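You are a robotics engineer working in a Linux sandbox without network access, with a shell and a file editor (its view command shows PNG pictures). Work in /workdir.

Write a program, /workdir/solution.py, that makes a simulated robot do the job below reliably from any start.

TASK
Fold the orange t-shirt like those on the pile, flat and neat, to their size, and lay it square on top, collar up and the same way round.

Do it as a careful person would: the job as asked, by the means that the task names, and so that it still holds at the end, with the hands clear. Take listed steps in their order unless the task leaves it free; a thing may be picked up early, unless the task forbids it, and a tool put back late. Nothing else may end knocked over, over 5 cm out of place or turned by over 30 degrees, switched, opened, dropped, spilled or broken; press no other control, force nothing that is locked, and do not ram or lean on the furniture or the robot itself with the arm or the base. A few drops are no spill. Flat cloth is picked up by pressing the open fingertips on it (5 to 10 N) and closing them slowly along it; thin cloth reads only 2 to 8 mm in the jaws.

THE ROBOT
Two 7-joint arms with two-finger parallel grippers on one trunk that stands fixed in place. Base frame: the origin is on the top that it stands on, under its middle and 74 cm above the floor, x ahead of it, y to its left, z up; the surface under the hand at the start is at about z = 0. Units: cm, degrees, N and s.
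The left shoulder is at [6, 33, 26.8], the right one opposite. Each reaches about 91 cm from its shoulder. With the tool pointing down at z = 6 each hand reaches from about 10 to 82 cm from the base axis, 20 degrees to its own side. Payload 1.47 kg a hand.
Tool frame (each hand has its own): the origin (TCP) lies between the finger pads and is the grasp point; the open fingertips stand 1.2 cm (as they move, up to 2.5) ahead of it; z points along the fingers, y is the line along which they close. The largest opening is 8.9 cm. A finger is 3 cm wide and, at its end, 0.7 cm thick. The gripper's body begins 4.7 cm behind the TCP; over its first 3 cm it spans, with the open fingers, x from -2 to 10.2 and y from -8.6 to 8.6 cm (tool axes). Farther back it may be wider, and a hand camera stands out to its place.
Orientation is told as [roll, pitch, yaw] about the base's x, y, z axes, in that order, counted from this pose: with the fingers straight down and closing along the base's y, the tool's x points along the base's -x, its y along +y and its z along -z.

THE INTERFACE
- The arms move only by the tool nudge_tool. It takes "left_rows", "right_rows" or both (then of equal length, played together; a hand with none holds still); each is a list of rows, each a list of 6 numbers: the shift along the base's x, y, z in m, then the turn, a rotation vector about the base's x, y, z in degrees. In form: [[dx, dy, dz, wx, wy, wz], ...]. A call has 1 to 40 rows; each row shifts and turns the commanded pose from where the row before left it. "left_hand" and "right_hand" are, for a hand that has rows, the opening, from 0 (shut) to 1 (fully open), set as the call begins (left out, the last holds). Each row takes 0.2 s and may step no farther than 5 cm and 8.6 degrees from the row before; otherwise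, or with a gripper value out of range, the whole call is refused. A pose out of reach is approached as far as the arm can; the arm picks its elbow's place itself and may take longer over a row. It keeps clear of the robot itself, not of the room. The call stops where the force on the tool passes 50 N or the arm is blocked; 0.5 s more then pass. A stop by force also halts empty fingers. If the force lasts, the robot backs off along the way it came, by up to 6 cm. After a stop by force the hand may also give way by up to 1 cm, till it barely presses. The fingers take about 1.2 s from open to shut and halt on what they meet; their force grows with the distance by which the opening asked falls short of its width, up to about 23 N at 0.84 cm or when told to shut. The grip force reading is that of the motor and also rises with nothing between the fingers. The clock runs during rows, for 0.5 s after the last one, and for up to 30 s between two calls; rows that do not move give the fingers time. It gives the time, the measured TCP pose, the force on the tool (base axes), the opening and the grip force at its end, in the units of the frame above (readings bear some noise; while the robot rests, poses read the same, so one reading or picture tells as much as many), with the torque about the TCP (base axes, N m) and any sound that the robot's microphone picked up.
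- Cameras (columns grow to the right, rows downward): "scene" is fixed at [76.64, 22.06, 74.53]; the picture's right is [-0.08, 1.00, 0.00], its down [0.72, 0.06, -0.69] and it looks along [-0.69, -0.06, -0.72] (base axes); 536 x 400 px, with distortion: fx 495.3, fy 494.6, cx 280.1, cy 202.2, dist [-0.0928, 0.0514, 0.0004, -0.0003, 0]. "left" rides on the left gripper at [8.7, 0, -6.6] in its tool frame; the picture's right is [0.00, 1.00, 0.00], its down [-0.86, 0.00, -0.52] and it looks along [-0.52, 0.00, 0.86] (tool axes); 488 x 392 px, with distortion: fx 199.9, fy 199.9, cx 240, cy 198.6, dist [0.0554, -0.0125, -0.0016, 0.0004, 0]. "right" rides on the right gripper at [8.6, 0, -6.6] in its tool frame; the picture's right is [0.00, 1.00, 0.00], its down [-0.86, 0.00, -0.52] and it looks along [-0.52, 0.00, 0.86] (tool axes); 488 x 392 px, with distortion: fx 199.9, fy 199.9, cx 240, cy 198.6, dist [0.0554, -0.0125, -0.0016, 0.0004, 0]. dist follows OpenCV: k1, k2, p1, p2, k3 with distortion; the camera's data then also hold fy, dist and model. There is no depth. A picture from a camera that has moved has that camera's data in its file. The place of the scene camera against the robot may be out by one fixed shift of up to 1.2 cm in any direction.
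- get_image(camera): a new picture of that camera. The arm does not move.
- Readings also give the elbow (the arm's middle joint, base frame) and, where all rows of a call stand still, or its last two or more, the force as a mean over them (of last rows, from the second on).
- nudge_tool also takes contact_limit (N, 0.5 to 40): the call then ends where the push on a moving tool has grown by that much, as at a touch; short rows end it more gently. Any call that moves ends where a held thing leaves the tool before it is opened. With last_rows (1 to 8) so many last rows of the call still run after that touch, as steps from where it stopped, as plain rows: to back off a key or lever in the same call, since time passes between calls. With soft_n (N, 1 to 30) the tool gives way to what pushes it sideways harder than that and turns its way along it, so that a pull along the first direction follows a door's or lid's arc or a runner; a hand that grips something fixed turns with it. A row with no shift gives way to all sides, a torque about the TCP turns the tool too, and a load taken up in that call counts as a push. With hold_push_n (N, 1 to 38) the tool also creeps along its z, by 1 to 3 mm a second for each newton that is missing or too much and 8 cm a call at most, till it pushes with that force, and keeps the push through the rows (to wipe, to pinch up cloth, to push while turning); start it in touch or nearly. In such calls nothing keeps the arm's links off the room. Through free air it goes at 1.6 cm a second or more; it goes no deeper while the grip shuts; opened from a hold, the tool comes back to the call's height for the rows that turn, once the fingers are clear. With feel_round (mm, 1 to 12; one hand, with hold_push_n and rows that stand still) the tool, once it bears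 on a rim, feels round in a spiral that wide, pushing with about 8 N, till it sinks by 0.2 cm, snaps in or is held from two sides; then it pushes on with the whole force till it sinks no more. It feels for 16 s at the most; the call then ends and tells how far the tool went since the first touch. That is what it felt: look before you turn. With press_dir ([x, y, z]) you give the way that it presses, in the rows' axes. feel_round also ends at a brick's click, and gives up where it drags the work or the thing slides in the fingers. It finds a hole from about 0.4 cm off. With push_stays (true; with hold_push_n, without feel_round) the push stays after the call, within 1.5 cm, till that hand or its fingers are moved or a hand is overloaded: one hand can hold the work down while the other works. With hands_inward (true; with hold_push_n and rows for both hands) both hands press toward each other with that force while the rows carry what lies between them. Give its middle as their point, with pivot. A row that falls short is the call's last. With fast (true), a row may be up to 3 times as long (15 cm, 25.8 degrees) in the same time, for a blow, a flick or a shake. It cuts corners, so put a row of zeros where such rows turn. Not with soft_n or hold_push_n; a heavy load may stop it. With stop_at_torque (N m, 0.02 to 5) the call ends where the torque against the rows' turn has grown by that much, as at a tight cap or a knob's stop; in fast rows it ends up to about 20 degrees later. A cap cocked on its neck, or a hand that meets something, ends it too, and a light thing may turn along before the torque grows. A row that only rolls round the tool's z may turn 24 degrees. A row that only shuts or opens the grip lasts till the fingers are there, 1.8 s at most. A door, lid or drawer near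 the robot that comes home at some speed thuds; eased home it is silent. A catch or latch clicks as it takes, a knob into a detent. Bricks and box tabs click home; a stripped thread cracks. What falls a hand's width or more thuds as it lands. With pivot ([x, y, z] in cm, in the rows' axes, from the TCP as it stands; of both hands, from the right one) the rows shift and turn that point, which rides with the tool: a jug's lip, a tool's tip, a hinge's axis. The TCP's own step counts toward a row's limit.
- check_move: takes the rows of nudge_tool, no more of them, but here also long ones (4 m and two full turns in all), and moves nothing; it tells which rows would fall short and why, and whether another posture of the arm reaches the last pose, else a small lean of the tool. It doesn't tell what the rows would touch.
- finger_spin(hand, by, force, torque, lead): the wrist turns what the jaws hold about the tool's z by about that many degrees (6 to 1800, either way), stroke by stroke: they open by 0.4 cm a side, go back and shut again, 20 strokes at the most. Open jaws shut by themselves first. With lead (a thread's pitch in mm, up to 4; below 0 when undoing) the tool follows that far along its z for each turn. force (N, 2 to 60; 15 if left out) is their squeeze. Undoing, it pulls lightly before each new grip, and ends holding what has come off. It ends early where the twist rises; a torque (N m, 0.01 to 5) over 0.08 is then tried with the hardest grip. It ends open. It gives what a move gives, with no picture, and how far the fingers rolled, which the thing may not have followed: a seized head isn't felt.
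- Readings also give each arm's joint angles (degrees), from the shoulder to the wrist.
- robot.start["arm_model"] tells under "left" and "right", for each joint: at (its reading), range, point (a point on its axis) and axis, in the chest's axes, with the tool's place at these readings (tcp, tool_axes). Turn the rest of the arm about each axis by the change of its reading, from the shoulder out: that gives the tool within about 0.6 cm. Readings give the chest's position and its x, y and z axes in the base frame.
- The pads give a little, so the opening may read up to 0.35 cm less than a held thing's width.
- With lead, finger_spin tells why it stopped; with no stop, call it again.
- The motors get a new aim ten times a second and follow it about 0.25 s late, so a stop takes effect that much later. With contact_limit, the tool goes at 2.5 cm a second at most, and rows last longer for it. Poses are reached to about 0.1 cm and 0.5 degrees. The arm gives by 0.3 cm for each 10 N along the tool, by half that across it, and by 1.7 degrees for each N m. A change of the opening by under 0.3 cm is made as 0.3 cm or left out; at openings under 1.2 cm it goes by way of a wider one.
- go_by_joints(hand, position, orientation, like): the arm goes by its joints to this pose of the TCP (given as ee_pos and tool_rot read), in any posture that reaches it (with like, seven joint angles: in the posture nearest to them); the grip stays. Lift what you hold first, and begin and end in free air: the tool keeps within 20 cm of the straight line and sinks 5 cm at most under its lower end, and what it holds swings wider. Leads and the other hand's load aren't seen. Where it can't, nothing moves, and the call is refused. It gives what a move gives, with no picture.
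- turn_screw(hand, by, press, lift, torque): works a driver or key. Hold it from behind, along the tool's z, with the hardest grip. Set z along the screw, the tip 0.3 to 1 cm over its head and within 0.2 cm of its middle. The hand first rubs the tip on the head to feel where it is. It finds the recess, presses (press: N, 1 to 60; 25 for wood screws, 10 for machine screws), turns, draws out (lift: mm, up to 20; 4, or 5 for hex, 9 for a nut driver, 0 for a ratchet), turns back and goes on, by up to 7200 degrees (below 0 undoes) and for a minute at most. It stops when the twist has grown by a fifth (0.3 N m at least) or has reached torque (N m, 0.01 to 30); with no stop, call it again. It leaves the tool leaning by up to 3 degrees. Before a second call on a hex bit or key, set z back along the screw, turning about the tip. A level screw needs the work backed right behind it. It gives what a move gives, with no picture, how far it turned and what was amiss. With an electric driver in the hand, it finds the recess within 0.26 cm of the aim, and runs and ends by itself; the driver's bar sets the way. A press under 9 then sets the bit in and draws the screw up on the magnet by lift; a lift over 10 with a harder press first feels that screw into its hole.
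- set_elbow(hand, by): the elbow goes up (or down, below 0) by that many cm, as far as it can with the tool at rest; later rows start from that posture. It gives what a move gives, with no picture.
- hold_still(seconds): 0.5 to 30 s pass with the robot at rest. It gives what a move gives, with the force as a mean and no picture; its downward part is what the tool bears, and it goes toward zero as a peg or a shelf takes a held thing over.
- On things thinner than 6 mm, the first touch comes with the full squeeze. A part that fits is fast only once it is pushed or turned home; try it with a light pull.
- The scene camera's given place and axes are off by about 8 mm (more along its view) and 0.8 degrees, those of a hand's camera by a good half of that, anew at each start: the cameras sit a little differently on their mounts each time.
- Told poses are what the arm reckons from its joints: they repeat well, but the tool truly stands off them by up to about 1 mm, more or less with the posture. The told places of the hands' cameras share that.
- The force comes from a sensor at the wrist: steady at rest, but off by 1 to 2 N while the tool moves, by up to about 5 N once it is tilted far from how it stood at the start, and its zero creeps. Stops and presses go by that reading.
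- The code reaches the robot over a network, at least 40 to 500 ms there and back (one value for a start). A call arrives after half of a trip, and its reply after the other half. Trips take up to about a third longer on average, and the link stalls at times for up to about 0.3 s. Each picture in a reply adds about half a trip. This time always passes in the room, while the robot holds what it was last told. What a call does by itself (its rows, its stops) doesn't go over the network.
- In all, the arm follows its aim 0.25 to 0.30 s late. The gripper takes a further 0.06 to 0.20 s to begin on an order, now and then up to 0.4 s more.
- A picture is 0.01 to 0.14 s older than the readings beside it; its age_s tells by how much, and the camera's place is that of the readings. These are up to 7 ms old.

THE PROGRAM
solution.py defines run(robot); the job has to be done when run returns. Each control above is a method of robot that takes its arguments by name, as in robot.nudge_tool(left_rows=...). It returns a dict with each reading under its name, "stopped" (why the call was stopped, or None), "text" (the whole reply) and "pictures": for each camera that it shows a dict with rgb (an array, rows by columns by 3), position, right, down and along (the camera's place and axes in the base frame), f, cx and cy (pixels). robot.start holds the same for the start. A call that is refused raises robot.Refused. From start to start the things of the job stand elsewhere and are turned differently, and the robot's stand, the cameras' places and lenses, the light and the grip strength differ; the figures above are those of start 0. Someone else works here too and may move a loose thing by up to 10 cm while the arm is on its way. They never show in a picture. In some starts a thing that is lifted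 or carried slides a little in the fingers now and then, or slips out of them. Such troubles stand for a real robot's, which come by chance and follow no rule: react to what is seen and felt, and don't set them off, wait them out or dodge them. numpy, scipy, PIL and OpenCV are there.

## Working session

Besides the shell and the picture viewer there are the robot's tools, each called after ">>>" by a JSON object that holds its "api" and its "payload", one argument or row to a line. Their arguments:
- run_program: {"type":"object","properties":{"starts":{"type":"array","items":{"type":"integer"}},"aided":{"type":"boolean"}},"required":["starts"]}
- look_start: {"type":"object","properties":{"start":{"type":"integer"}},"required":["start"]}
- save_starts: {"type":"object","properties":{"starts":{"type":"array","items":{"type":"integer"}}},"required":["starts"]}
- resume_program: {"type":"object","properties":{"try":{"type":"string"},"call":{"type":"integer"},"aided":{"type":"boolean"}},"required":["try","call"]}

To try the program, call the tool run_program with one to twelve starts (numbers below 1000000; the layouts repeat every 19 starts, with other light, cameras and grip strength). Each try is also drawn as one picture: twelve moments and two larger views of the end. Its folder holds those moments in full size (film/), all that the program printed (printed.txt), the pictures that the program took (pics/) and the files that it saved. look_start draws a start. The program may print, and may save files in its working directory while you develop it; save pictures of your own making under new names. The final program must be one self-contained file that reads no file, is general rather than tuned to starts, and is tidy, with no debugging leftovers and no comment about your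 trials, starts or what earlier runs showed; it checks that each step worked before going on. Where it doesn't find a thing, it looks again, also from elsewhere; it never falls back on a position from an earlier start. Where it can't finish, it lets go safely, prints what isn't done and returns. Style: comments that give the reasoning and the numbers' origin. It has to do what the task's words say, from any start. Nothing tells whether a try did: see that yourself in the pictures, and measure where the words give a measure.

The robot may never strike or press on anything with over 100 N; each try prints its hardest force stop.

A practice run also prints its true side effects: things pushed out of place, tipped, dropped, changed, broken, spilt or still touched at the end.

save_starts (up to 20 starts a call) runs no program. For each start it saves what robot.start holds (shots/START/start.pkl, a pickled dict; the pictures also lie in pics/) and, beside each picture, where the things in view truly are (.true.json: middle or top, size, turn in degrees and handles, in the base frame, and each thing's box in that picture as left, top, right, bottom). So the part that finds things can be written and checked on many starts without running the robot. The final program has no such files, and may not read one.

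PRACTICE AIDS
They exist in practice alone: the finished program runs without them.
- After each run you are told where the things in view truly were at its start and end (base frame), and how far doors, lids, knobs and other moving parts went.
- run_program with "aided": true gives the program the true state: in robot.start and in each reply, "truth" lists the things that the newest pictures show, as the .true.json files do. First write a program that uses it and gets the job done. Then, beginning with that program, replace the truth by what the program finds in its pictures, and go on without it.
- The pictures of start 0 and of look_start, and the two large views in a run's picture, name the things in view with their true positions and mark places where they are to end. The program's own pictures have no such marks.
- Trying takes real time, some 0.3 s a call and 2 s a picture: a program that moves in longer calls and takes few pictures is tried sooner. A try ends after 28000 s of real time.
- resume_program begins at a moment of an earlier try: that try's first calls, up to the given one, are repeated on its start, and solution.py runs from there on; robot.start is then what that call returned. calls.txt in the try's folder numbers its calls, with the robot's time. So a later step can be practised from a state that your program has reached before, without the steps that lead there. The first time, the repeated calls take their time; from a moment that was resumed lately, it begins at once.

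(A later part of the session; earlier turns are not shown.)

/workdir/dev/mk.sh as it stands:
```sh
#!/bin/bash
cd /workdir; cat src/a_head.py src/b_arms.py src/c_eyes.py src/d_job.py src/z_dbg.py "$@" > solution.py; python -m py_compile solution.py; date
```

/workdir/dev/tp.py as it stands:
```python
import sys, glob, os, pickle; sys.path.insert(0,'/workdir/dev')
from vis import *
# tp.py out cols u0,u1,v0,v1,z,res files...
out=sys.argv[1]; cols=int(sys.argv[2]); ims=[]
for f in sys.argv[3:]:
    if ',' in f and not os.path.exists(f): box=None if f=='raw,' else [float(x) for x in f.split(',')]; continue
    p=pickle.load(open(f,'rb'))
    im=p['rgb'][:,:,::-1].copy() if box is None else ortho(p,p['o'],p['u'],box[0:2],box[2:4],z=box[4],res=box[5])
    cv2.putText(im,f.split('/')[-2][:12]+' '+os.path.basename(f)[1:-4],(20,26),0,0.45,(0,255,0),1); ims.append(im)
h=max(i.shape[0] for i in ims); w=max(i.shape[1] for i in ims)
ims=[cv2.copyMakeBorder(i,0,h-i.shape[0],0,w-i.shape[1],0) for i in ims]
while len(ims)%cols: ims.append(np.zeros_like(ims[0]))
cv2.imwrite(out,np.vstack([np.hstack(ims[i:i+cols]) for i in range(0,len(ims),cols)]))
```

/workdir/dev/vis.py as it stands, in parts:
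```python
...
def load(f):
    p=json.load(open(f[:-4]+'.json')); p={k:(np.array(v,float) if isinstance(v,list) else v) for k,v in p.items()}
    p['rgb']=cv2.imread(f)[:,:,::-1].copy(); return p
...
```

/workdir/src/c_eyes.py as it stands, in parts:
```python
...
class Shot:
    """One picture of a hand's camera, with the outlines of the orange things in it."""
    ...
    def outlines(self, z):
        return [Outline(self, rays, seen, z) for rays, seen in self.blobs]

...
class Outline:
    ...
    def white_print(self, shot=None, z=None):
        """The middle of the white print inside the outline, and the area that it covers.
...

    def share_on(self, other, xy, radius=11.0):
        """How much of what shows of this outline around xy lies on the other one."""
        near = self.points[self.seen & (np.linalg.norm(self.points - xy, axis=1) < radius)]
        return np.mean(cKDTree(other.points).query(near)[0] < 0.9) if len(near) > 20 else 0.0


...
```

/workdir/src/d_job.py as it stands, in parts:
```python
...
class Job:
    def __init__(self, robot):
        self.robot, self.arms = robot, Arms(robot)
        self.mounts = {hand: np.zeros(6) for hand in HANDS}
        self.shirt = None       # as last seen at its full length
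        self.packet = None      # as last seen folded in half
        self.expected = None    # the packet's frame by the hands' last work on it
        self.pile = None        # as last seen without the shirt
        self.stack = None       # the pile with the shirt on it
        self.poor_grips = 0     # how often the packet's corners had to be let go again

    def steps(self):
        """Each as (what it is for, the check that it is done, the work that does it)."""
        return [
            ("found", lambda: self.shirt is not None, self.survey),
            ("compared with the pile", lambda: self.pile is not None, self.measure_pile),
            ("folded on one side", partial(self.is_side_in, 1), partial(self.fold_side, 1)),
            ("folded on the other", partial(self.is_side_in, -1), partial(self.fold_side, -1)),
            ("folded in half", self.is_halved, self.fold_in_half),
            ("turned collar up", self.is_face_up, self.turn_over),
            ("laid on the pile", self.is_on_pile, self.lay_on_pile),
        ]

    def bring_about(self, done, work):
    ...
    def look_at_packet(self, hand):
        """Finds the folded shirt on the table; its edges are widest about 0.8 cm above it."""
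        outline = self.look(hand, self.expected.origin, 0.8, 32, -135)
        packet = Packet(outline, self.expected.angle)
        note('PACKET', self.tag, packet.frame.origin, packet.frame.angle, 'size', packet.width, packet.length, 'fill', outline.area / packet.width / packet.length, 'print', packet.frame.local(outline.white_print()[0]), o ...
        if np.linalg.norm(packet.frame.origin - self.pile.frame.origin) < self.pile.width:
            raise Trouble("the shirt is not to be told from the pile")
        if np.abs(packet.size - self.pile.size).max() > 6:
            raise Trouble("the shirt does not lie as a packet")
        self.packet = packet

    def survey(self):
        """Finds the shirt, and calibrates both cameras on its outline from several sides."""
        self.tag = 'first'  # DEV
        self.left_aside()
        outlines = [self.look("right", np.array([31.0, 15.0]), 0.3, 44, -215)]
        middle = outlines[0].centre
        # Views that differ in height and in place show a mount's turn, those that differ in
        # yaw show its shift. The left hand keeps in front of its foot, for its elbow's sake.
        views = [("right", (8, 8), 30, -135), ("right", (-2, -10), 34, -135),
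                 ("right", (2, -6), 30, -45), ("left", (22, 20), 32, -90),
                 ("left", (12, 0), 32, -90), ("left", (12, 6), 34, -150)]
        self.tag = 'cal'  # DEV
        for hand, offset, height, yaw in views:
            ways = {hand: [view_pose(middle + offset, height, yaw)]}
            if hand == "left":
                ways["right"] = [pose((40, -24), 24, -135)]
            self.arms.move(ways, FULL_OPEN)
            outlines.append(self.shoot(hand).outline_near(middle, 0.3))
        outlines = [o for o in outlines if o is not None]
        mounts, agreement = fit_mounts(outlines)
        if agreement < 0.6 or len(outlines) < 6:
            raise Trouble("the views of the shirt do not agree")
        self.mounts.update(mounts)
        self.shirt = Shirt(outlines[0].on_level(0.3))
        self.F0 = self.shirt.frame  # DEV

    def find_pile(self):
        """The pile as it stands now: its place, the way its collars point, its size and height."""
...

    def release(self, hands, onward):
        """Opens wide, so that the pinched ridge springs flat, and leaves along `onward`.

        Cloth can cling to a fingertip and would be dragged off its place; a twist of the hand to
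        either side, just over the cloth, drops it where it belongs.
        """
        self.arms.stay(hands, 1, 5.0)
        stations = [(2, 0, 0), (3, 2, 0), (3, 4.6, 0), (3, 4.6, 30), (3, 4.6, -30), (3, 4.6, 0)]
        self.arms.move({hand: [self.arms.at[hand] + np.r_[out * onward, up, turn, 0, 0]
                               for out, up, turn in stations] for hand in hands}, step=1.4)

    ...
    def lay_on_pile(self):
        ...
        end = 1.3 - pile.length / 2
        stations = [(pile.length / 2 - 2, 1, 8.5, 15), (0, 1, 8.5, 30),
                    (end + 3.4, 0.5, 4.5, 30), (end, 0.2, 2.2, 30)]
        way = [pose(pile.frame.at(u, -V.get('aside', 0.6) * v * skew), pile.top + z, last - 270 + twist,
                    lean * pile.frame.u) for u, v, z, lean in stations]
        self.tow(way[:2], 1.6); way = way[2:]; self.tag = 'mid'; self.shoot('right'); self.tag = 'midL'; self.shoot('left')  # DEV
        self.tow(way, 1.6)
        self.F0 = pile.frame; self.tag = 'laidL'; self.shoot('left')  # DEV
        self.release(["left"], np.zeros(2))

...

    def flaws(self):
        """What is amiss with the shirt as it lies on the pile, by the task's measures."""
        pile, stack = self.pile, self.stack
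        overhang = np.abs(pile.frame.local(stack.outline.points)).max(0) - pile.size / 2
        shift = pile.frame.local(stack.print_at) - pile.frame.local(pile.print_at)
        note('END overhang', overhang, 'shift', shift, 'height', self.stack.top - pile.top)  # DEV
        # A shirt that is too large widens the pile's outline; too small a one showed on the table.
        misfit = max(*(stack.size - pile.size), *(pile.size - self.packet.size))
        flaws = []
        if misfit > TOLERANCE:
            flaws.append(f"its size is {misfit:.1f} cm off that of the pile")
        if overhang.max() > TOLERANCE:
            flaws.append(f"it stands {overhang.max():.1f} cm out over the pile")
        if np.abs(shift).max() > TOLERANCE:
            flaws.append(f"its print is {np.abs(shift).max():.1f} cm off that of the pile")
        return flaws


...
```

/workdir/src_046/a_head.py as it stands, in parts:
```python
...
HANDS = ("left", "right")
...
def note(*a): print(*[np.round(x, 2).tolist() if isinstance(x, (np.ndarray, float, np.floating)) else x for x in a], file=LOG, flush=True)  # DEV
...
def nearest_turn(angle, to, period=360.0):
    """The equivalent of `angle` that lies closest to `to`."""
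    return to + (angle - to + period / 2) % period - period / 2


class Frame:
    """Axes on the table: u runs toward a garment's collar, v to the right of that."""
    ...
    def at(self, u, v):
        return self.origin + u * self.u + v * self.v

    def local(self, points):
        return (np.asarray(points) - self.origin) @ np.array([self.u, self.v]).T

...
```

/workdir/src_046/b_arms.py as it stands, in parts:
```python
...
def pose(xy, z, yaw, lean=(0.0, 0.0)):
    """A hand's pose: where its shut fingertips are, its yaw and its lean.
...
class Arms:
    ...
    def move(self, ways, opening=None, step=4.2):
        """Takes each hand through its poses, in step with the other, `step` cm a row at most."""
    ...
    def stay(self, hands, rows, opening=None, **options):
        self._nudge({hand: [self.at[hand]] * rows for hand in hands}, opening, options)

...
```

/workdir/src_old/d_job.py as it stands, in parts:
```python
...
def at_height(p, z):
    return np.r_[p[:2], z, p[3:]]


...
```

```bash
cd /workdir; python - <<'E'
p='src/c_eyes.py'; s=open(p).read()
s=s.replace('''    def share_on(self, other, xy, radius=11.0):''','''    def collar_span(self, frame):
        """The distance between the collar's ends, which stand out of the top edge about 5 cm to
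        either side of frame.u."""
        u, v = frame.local(self.points).T
        ends = [v[near & (u > u[near].max() - 0.1)].mean()
                for near in (abs(v - 4.3) < 2.3, abs(v + 4.3) < 2.3)]
        return ends[0] - ends[1]

    def share_on(self, other, xy, radius=11.0):''')
open(p,'w').write(s)
p='src/d_job.py'; s=open(p).read()
s=s.replace('''        self.packet = None      # as last seen folded in half
''','''        self.collar = None      # the span of its collar, lying flat
        self.packet = None      # as last seen folded in half
''')
s=s.replace('''            ("laid on the pile", self.is_on_pile, self.lay_on_pile),
''','''            ("laid on the pile", self.is_on_pile, self.lay_on_pile),
            ("smooth", self.is_smooth, self.smooth),
''')
s=s.replace('''        self.F0 = self.shirt.frame  # DEV
''','''        self.collar = self.shirt.outline.collar_span(self.shirt.frame)
        self.F0 = self.shirt.frame  # DEV
''')
s=s.replace('''        if np.abs(packet.size - self.pile.size).max() > 6:
''','''        # A packet fills over four fifths of the rectangle round it, a heap two thirds.
        if np.abs(packet.size - self.pile.size).max() > 6 or outline.area < 0.75 * packet.size.prod():
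''')
s=s.replace('''    def release(self, hands, onward):
        """Opens wide, so that the pinched ridge springs flat, and leaves along `onward`.
''','''    def release(self, hands, onward=(0.0, 0.0), opening=5.0):
        """Opens wide, so that the pinched ridge springs flat, and leaves along `onward`.
''')
s=s.replace('''        self.arms.stay(hands, 1, 5.0)
        stations = [(2''','''        self.arms.stay(hands, 1, opening)
        stations = [(2''')
s=s.replace("np.r_[out * onward, up, turn, 0, 0]","np.r_[np.multiply(out, onward), up, turn, 0, 0]")
s=s.replace('self.release(["left"], np.zeros(2))','self.release(["left"])')
s=s.replace('''    def flaws(self):
        """What is amiss with the shirt as it lies on the pile, by the task's measures."""
        pile, stack = self.pile, self.stack
        overhang = np.abs(pile.frame.local(stack.outline.points)).max(0) - pile.size / 2
''','''    def is_smooth(self):
        """The climb can leave a pleat along the middle; it draws the collar's ends together."""
        if self.stack is None:
            self.tag = 'pile2'  # DEV
            self.stack = self.find_pile()
        span = self.stack.outline.collar_span(Frame(self.stack.print_at, self.pile.frame.angle))
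        note('SPAN', span, self.collar)  # DEV
        # The ends of a flat collar droop a little on the pile, which takes up to 0.5 cm.
        return span > self.collar - 1.0

    def smooth(self):
        """Sets the fingers astride the pleat and spreads them, on the chest and on the collar.

        With half the push of a pinch they take up the slack and then slide.
        """
        arms, frame, top = self.arms, self.pile.frame, self.stack.top
        middle, self.stack = frame.local(self.stack.print_at)[1], None
        for u in (2.5, 6.5):
            p = pose(frame.at(u, middle), top - 0.5, nearest_turn(frame.angle, -90, 180))
            arms.move({"left": [at_height(p, top + 4), p]}, 3.6)
            arms.stay(["left"], 10, hold_push_n=4)
            arms.stay(["left"], 3, 7.4, hold_push_n=4)
            self.release(["left"], opening=7.4)

    def flaws(self):
        """What is amiss with the shirt as it lies on the pile, by the task's measures."""
        pile, stack = self.pile, self.stack
        points = pile.frame.local(stack.outline.points)
        overhang = np.abs(points).max(0) - pile.size / 2
''')
s=s.replace("misfit = max(*(stack.size - pile.size), *(pile.size - self.packet.size))","misfit = np.maximum(np.ptp(points, axis=0) - pile.size, pile.size - self.packet.size).max()")
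open(p,'w').write(s)
E
cat > tmp/sp.py <<'E'
CASES={236:([0.04, 0.06, 0.83, -0.09, -0.29, -0.02, -0.09, -0.29, 1.02, -0.24, 0.05, 0.61],(65.85, 46.31),35.76,8.54),
230:([-0.2, 0.3, -1.31, -0.24, 0.18, 0.18, 0.04, 0.44, 0.04, -0.14, -0.04, -0.29],(63.6, 45.03),43.29,9.06),
229:([-0.32, -0.42, -0.19, -0.05, 0.05, 0.51, 0.01, 0.1, -0.4, -0.01, 0.19, -0.12],(66.93, 45.91),19.72,9.67)}
import types
def run(robot):
    j=Job(robot); a=j.arms
    m,o,ang,top=CASES[CASE]
    j.mounts.update(zip(HANDS,np.array(m).reshape(2,6)))
    G=j.F0=Frame(o,ang+90); j.pile=types.SimpleNamespace(frame=G,top=6); j.collar=9.8
    j.is_smooth()
    for k in range(ROUNDS):
        j.smooth(); j.is_smooth()
CASE=236; ROUNDS=3
E
dev/mk.sh tmp/sp.py
```

```text
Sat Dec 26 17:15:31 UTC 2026
```

>>> {"api": "resume_program", "payload": {
  "try": "047_start236",
  "call": 143,
  "aided": true
}}

```text
start 236: the program ran to its end; ended at 395 s after 54 calls; force stops 0; side effects: none; picture: runs/050_start236/film.png
truly, at the start (base frame, cm): orange t-shirt middle [34.3, 15.1, 0.2], its own corners (two of the hem, then the upper outer ends) [[59.2, 10.4, 0.2], [37.2, -10.1, 0.3], [10.5, 6.8, 0.3], [44.2, 38.2, 0.3]], the middle of its top edge [22.0, 28.3, 0.2], 100% lying open; folded orange t-shirt middle [65.7, 46.2, 5.1], turned 35.0 degrees; folded orange t-shirt middle [65.5, 46.8, 3.0], turned 37.0 degrees; folded orange t-shirt middle [65.5, 45.9, 1.0], turned 34.0 degrees
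truly, at the end (base frame, cm): orange t-shirt middle [66.0, 45.5, 7.2], its own corners (two of the hem, then the upper outer ends) [[57.1, 49.8, 7.0], [63.9, 54.8, 6.9], [61.0, 45.6, 7.1], [68.3, 50.4, 7.5]], the middle of its top edge [59.7, 53.5, 6.3], 29% lying open; folded orange t-shirt middle [65.7, 46.2, 5.1], turned 35.0 degrees; folded orange t-shirt middle [65.6, 46.8, 3.0], turned 37.0 degrees; folded orange t-shirt middle [65.5, 45.9, 1.0], turned 34.0 degrees
```

```bash
cd /workdir; python dev/tp.py tmp/b.png 4 -15,15,-15,15,7.5,0.08 $(ls runs/050_start236/p*_pile2.pkl | awk 'NR%3==0'); cut -c1-170 runs/050_start236/log.txt | grep -A1 -E 'hold_push' | grep -v '^--' | head -16; grep -E '^(SPAN|PILE)' runs/050_start236/log.txt
```

```text
[8] t=296.8 real=56 {'hold_push_n': 4, 'left_rows': 10} 
     l [63.9, 48.0, 7.1, -54.1, -0.0, -0.1] F [-0.2, -0.3, 2.9] w 3.56 g 0.6 q [26, 47, -54, 91, 41, 63, 86]
[9] t=298.9 real=83 {'hold_push_n': 4, 'left_rows': 3, 'left_hand': 7.4} 
     l [63.9, 48.0, 6.6, -54.1, 0.1, -0.1] F [0.9, -0.2, 1.6] w 7.36 g 0.1 q [26, 47, -53, 92, 42, 62, 86]
[13] t=309.6 real=150 {'hold_push_n': 4, 'left_rows': 10} 
     l [61.6, 51.3, 6.8, -54.3, 0.1, -0.2] F [0.1, -0.7, 3.3] w 3.56 g 0.1 q [24, 44, -54, 95, 40, 61, 82]
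[14] t=311.7 real=175 {'hold_push_n': 4, 'left_rows': 3, 'left_hand': 7.4} 
     l [61.5, 51.3, 6.3, -54.3, 0.1, -0.2] F [-0.1, -0.4, 2.1] w 7.36 g 0.1 q [24, 45, -53, 96, 41, 60, 82]
[24] t=331.0 real=257 {'hold_push_n': 4, 'left_rows': 10} 
     l [63.9, 48.0, 7.0, -54.1, -0.0, 0.2] F [0.3, 0.0, 3.5] w 3.56 g 0.7 q [126, -45, -128, 92, -39, 62, 134]
[25] t=333.1 real=281 {'hold_push_n': 4, 'left_rows': 3, 'left_hand': 7.4} 
     l [63.9, 48.0, 6.6, -54.1, 0.0, 0.1] F [0.2, -0.2, 1.6] w 7.36 g 0.0 q [126, -46, -128, 92, -40, 61, 135]
[29] t=343.6 real=340 {'hold_push_n': 4, 'left_rows': 10} 
     l [61.7, 51.2, 6.7, -54.4, 0.3, 0.1] F [-0.2, -0.8, 4.2] w 3.59 g 0.4 q [119, -44, -126, 96, -40, 60, 132]
[30] t=345.6 real=359 {'hold_push_n': 4, 'left_rows': 3, 'left_hand': 7.4} 
     l [61.6, 51.2, 6.3, -54.5, 0.3, 0.1] F [0.0, -0.4, 1.8] w 7.41 g 0.1 q [119, -44, -126, 96, -41, 59, 132]
PILE [65.37, 46.37] 38.34 size 16.87 20.33 top 8.58 print [-2.46, -0.28]
SPAN 6.88 9.8
PILE [65.59, 46.44] 37.32 size 17.64 20.19 top 8.32 print [-1.77, -0.47]
SPAN 9.23 9.8
PILE [65.65, 46.51] 37.1 size 17.88 20.2 top 8.32 print [-1.69, -0.44]
SPAN 9.72 9.8
PILE [65.56, 46.47] 37.16 size 17.99 20.32 top 8.25 print [-1.65, -0.66]
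SPAN 9.66 9.8
```

View /workdir/tmp/b.png

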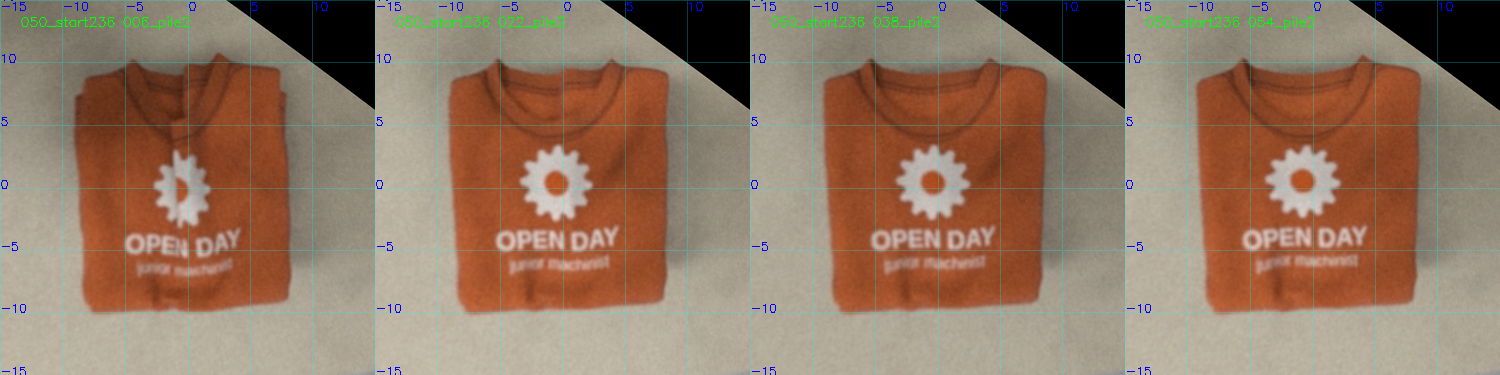

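```bash
cd /workdir; cat dev/elb.py; sed -n 1,40p dev/kin.py; grep -E '^     l' runs/050_start236/log.txt | sed 's/F .* q/q/' | sed -n 1,30p
```

```text
import sys,re,ast; sys.path.insert(0,'/workdir/dev')
from kin import *
def swivel(h,q):
    t,R,p=fk(h,q); s,e,w=p[0],p[3],p[4]; n=(w-s)/np.linalg.norm(w-s); up=np.array([0,0,1.])-n[2]*n; up/=np.linalg.norm(up); side=np.cross(up,n)
    return np.degrees(np.arctan2((e-s)@side,(e-s)@up)),e
if __name__=='__main__':
  for l in open(sys.argv[1]):
    if l.startswith('['): head=l.split(' ')[0]
    m=re.match(r'\s+(l) (\[.*?\]).* q (\[.*\])',l)
    if m:
        q=ast.literal_eval(m.group(3)); sw,e=swivel('left',q)
        print(head,np.round(ast.literal_eval(m.group(2))).astype(int).tolist(),q,'sw',round(sw),'b',round((e[1]-e[0])/2**.5))
import pickle, numpy as np
from scipy.spatial.transform import Rotation as Rot
from scipy.optimize import least_squares
D=pickle.load(open('/workdir/shots/0/start.pkl','rb')); M=D['arm_model']; CH=np.array([0,0,26.81])
DOWN=np.array([[-1.,0,0],[0,1,0],[0,0,-1]])
def fk(h,q):
    m=M[h]; R=np.eye(3); t=np.zeros(3); pts=[]
    for i in range(7):
        p=np.array(m['point'][i]); a=np.array(m['axis'][i]); a=a/np.linalg.norm(a)
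        pts.append(R@p+t+CH)
        r=Rot.from_rotvec(a*np.radians(q[i]-m['at'][i])).as_matrix()
        t=R@(p-r@p)+t; R=R@r
    return R@np.array(m['tcp'])+t+CH, R@np.array(m['tool_axes']).T, np.array(pts)
def ik(h,p,Rm,q0):
    lo,hi=np.array(M[h]['range']).T; q0=np.clip(q0,lo+1e-3,hi-1e-3)
    def f(q):
        a,B,_=fk(h,q); return np.r_[a-p,Rot.from_matrix(B@(Rm@DOWN).T).as_rotvec(degrees=True)*0.5,(q-q0)*0.001]
    r=least_squares(f,q0,bounds=(lo,hi)); return r.x,np.linalg.norm(r.fun[:6])
if __name__=='__main__':
    print(fk('left',[-13.2, -4.0, 8.3, 162.4, 1.6, 21.6, 131.7])[0], fk('right',[45.8, 50.5, -0.1, 75.7, 0.4, 53.9, -92.6])[0])
    for z in (3,10,20,30):
        print('z',z)
        for r in (12,15,18,20,22,25,30,60,65,70,72,74,76,78):
            q,e=ik('left',np.array([6+r,33,z]),Rot.from_euler('z',-90,degrees=True).as_matrix(),np.array([0,0,0,140,0,40,90.]))
            print(r,np.round(q),round(e,2))
     l [65.8, 40.3, 26.9, -89.8, -0.3, 15.0] q [37, 36, -58, 73, 16, 81, 74]
     l [51.6, 41.0, 23.0, -90.0, 0.4, 14.8] q [93, 21, -103, 118, 7, 64, 76]
     l [65.7, 41.1, 22.9, -90.3, -0.1, 15.3] q [40, 38, -60, 80, 18, 75, 72]
     l [63.8, 48.1, 8.1, -54.1, -0.0, -0.1] q [26, 46, -54, 91, 41, 64, 87]
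     l [63.9, 48.0, 7.1, -54.1, -0.0, -0.1] q [26, 47, -54, 91, 41, 63, 86]
     l [63.9, 48.0, 6.6, -54.1, 0.1, -0.1] q [26, 47, -53, 92, 42, 62, 86]
     l [63.9, 48.0, 6.6, -54.1, 0.1, -0.1] q [26, 47, -53, 92, 42, 62, 86]
     l [63.9, 48.0, 11.2, -54.1, 0.1, -0.1] q [27, 43, -56, 90, 38, 67, 88]
     l [61.5, 51.3, 8.1, -54.2, -0.0, -0.1] q [24, 43, -55, 95, 39, 62, 83]
     l [61.6, 51.3, 6.8, -54.3, 0.1, -0.2] q [24, 44, -54, 95, 40, 61, 82]
     l [61.5, 51.3, 6.3, -54.3, 0.1, -0.2] q [24, 45, -53, 96, 41, 60, 82]
     l [61.6, 51.3, 6.3, -54.3, 0.1, -0.2] q [23, 45, -53, 96, 41, 60, 82]
     l [61.6, 51.4, 10.8, -54.3, 0.2, 0.1] q [25, 41, -56, 94, 37, 64, 84]
     l [65.8, 40.2, 26.9, -89.8, -0.3, 14.8] q [37, 37, -59, 73, 16, 81, 74]
     l [51.7, 41.2, 22.9, -90.2, -0.0, 15.2] q [100, 11, -106, 117, -4, 64, 84]
     l [65.6, 41.1, 23.0, -90.1, -0.1, 15.0] q [138, -37, -120, 78, -46, 86, 108]
     l [63.9, 48.1, 7.9, -54.1, -0.1, 0.2] q [125, -45, -127, 91, -39, 63, 134]
     l [63.9, 48.0, 7.0, -54.1, -0.0, 0.2] q [126, -45, -128, 92, -39, 62, 134]
     l [63.9, 48.0, 6.6, -54.1, 0.0, 0.1] q [126, -46, -128, 92, -40, 61, 135]
     l [63.9, 48.0, 6.6, -54.1, 0.0, 0.1] q [126, -46, -128, 92, -40, 61, 135]
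     l [63.9, 48.1, 11.2, -53.9, 0.0, 0.0] q [124, -43, -124, 90, -37, 66, 133]
     l [61.6, 51.2, 7.8, -54.4, 0.2, 0.0] q [119, -43, -125, 96, -39, 61, 131]
     l [61.7, 51.2, 6.7, -54.4, 0.3, 0.1] q [119, -44, -126, 96, -40, 60, 132]
     l [61.6, 51.2, 6.3, -54.5, 0.3, 0.1] q [119, -44, -126, 96, -41, 59, 132]
     l [61.6, 51.2, 6.3, -54.5, 0.2, 0.0] q [119, -44, -126, 96, -41, 60, 132]
     l [61.6, 51.2, 10.8, -54.3, 0.1, -0.0] q [117, -41, -122, 94, -38, 65, 130]
     l [65.8, 40.2, 27.1, -90.2, 0.1, 15.1] q [141, -38, -117, 71, -47, 93, 107]
     l [51.6, 41.3, 22.8, -90.1, 0.1, 15.2] q [77, -13, -74, 116, -30, 70, 104]
     l [65.6, 41.3, 23.0, -89.8, -0.2, 14.7] q [137, -38, -119, 78, -47, 86, 109]
     l [64.1, 48.0, 7.9, -54.3, -0.1, 0.0] q [125, -46, -125, 91, -40, 64, 135]
```

```bash
cd /workdir; python dev/elb.py runs/050_start236/log.txt | sed -n '1,4p;14,18p;27,32p'; echo; python dev/elb.py runs/047_start236/log.txt | tail -32; for d in runs/046_*; do python dev/elb.py $d/log.txt | awk '{if($NF>m){m=$NF;l=$0}} END{print l}'; done
```

```text
[1] [66, 40, 27, -90, 0, 15] [37, 36, -58, 73, 16, 81, 74] sw -34 b 0
[3] [52, 41, 23, -90, 0, 15] [93, 21, -103, 118, 7, 64, 76] sw -24 b 9
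[5] [66, 41, 23, -90, 0, 15] [40, 38, -60, 80, 18, 75, 72] sw -35 b -1
[7] [64, 48, 8, -54, 0, 0] [26, 46, -54, 91, 41, 64, 87] sw -36 b -1
[17] [66, 40, 27, -90, 0, 15] [37, 37, -59, 73, 16, 81, 74] sw -35 b 0
[19] [52, 41, 23, -90, 0, 15] [100, 11, -106, 117, -4, 64, 84] sw -12 b 13
[21] [66, 41, 23, -90, 0, 15] [138, -37, -120, 78, -46, 86, 108] sw 35 b 14
[23] [64, 48, 8, -54, 0, 0] [125, -45, -127, 91, -39, 63, 134] sw 35 b 19
[24] [64, 48, 7, -54, 0, 0] [126, -45, -128, 92, -39, 62, 134] sw 34 b 19
[33] [66, 40, 27, -90, 0, 15] [141, -38, -117, 71, -47, 93, 107] sw 38 b 12
[35] [52, 41, 23, -90, 0, 15] [77, -13, -74, 116, -30, 70, 104] sw 15 b 21
[37] [66, 41, 23, -90, 0, 15] [137, -38, -119, 78, -47, 86, 109] sw 36 b 14
[39] [64, 48, 8, -54, 0, 0] [125, -46, -125, 91, -40, 64, 135] sw 37 b 19
[40] [64, 48, 7, -54, 0, 0] [125, -47, -126, 91, -41, 63, 135] sw 37 b 19
[41] [64, 48, 7, -54, 0, 0] [125, -47, -126, 91, -41, 62, 135] sw 37 b 19

[94] [53, 27, 9, -137, -7, -6] [0, 13, 5, 117, 6, 54, 43] sw 1 b 10
[95] [49, 32, 3, -137, -7, -6] [-4, 14, 3, 130, 7, 42, 36] sw 1 b 11
[96] [49, 31, 3, -137, -7, -6] [-4, 13, 3, 130, 7, 42, 36] sw 1 b 11
[97] [48, 32, 7, -137, -6, -6] [-4, 7, 2, 130, 7, 49, 36] sw 0 b 13
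[98] [58, 30, 13, -137, 0, 0] [0, 13, 3, 112, 0, 54, 46] sw 1 b 11
[99] [52, 44, 20, -137, 0, 0] [-9, 1, -3, 116, 0, 62, 29] sw 0 b 16
[103] [52, 44, 20, -137, 0, 0] [-9, 1, -3, 116, 0, 62, 29] sw 0 b 16
[104] [52, 44, 20, -137, 0, 0] [-9, 1, -3, 116, 0, 62, 29] sw 0 b 16
[105] [66, 40, 27, -90, 0, 15] [0, 24, 0, 74, -15, 80, 91] sw 0 b 7
[107] [52, 41, 23, -90, 0, 15] [-1, -2, -1, 117, -16, 65, 94] sw 0 b 16
[109] [66, 41, 23, -90, 0, 15] [0, 25, -1, 79, -14, 75, 92] sw 0 b 7
[112] [49, 20, 21, -135, 11, 11] [11, -9, 12, 128, -15, 56, 76] sw -2 b 18
[114] [43, 26, 8, -123, 0, 0] [7, -6, 2, 146, 0, 40, 66] sw 0 b 17
[115] [43, 26, 5, -124, 0, 0] [7, -1, 2, 148, 0, 33, 66] sw 0 b 15
[117] [43, 26, 3, -123, 0, 0] [7, 2, 2, 148, 0, 29, 67] sw 0 b 14
[118] [43, 26, 1, -123, 0, 0] [7, 6, 2, 148, 0, 24, 67] sw 0 b 12
[119] [43, 26, 0, -123, 0, 0] [7, 6, 2, 148, 0, 24, 67] sw 0 b 12
[120] [43, 26, 0, -123, 0, 0] [7, 6, 2, 148, 0, 24, 67] sw 0 b 12
[121] [37, 44, 5, -154, 0, 0] [-4, -9, -16, 156, -5, 32, 10] sw 2 b 20
[122] [43, 62, 5, -190, 0, 0] [-14, 15, -23, 127, 9, 39, -55] sw -6 b 15
[123] [58, 72, 9, -229, 0, 0] [-27, 41, -12, 77, 9, 62, -91] sw -8 b 13
[125] [56, 59, 9, -316, 0, 0] [-30, 25, 2, 102, -1, 52, -162] sw 1 b 14
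[128] [65, 46, 14, -315, -17, 24] [-1, 45, 0, 62, -24, 89, -133] sw 0 b 2
[131] [71, 40, 8, -316, -12, 25] [3, 59, 0, 48, -24, 86, -127] sw 0 b -2
[133] [71, 40, 8, -316, -12, 25] [3, 59, 0, 48, -24, 86, -127] sw 0 b -2
[134] [70, 40, 13, -316, -11, 25] [3, 55, 0, 48, -24, 89, -128] sw 0 b -1
[136] [70, 40, 16, -316, -9, 25] [3, 51, 1, 50, -25, 90, -128] sw 1 b 0
[137] [70, 40, 16, -316, -9, 25] [12, 52, -17, 50, -11, 87, -134] sw -14 b -2
[138] [66, 40, 27, -90, 0, 15] [38, 37, -60, 73, 17, 81, 73] sw -36 b 0
[140] [52, 41, 23, -90, 0, 15] [97, 15, -105, 118, 0, 63, 81] sw -17 b 11
[142] [66, 41, 23, -90, 0, 15] [39, 37, -58, 80, 17, 74, 73] sw -34 b 0
[144] [60, 46, 25, -180, 15, 0] [31, 4, -48, 110, 9, 52, -21] sw -3 b 15
[44] [14, 6, 9, -202, -3, 11] [9, -36, 63, 151, 33, 64, 22] sw -34 b 29
[44] [13, 3, 9, -197, -1, 5] [21, -30, 56, 152, 30, 54, 36] sw -26 b 28
[44] [10, 1, 9, -196, 0, 2] [23, -32, 60, 152, 35, 53, 39] sw -29 b 30
[44] [12, 2, 9, -192, -1, 4] [21, -30, 58, 151, 31, 54, 42] sw -27 b 28
[44] [12, 4, 9, -194, -2, 8] [20, -31, 58, 151, 30, 58, 39] sw -28 b 29
[44] [10, 6, 9, -207, -1, 13] [22, -33, 60, 151, 29, 64, 30] sw -30 b 30
[45] [13, 11, 3, -201, 0, 0] [42, -32, 40, 174, 35, 37, 27] sw -20 b 31
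[44] [14, 4, 9, -189, -2, 6] [18, -30, 57, 152, 30, 57, 41] sw -27 b 28
[44] [12, 5, 9, -197, -2, 10] [24, -29, 54, 152, 26, 58, 40] sw -25 b 28
[44] [13, 3, 9, -199, -1, 5] [19, -31, 58, 152, 31, 55, 32] sw -28 b 29
[44] [9, 4, 9, -199, -1, 8] [27, -31, 58, 152, 30, 59, 41] sw -28 b 30
[44] [11, 4, 9, -197, -1, 9] [21, -32, 59, 151, 31, 60, 37] sw -29 b 29
```

```bash
cd /workdir; ls shots | tr '\n' ' '; cat > tmp/sc.py <<'E'
import sys,glob,pickle,re,os,json,numpy as np,cv2
os.chdir('/workdir/tmp'); exec(open('/workdir/src/a_head.py').read()+open('/workdir/src/c_eyes.py').read()); os.chdir('/workdir')
ims=[]
for k in range(19):
    D=pickle.load(open(f'shots/{k}/start.pkl','rb')); P=D['pictures']['scene']
    s=Shot('scene',P,{'scene':np.zeros(6)})
    print(k,[(np.round(o.centre).tolist(),round(o.area),round(float(o.white_print()[1]))) for o in s.outlines(0.3)])
    ims.append(cv2.resize(np.asarray(P['rgb'],np.uint8),None,fx=0.6,fy=0.6))
ims.append(ims[0]*0)
cv2.imwrite('tmp/b.png',cv2.cvtColor(np.vstack([np.hstack(ims[i:i+5]) for i in range(0,20,5)]),cv2.COLOR_RGB2BGR))
E
python tmp/sc.py
```

```text
0 1 10 11 12 13 14 15 16 17 18 2 3 4 5 6 7 8 9 0 [([32.0, 17.0], 1108, 0)]
1 [([30.0, 16.0], 1191, 0)]
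2 [([53.0, 49.0], 66, 0), ([30.0, 15.0], 1238, 0)]
3 [([34.0, 15.0], 1234, 0)]
4 [([33.0, 10.0], 1093, 0)]
5 [([56.0, 47.0], 240, 27), ([34.0, 21.0], 1221, 0)]
6 [([62.0, 40.0], 391, 29), ([31.0, 13.0], 1145, 0)]
7 [([31.0, 17.0], 1206, 0)]
8 [([57.0, 48.0], 102, 0), ([33.0, 17.0], 1250, 0)]
9 [([32.0, 14.0], 1264, 0)]
10 [([34.0, 17.0], 1170, 0)]
11 [([33.0, 15.0], 1190, 0)]
12 [([32.0, 11.0], 1295, 0)]
13 [([53.0, 29.0], 23, 0), ([29.0, 13.0], 1225, 0)]
14 [([32.0, 13.0], 1253, 0)]
15 [([32.0, 10.0], 1099, 0)]
16 [([38.0, 18.0], 1143, 0)]
17 [([33.0, 16.0], 1111, 0)]
18 [([31.0, 15.0], 1251, 0)]
```

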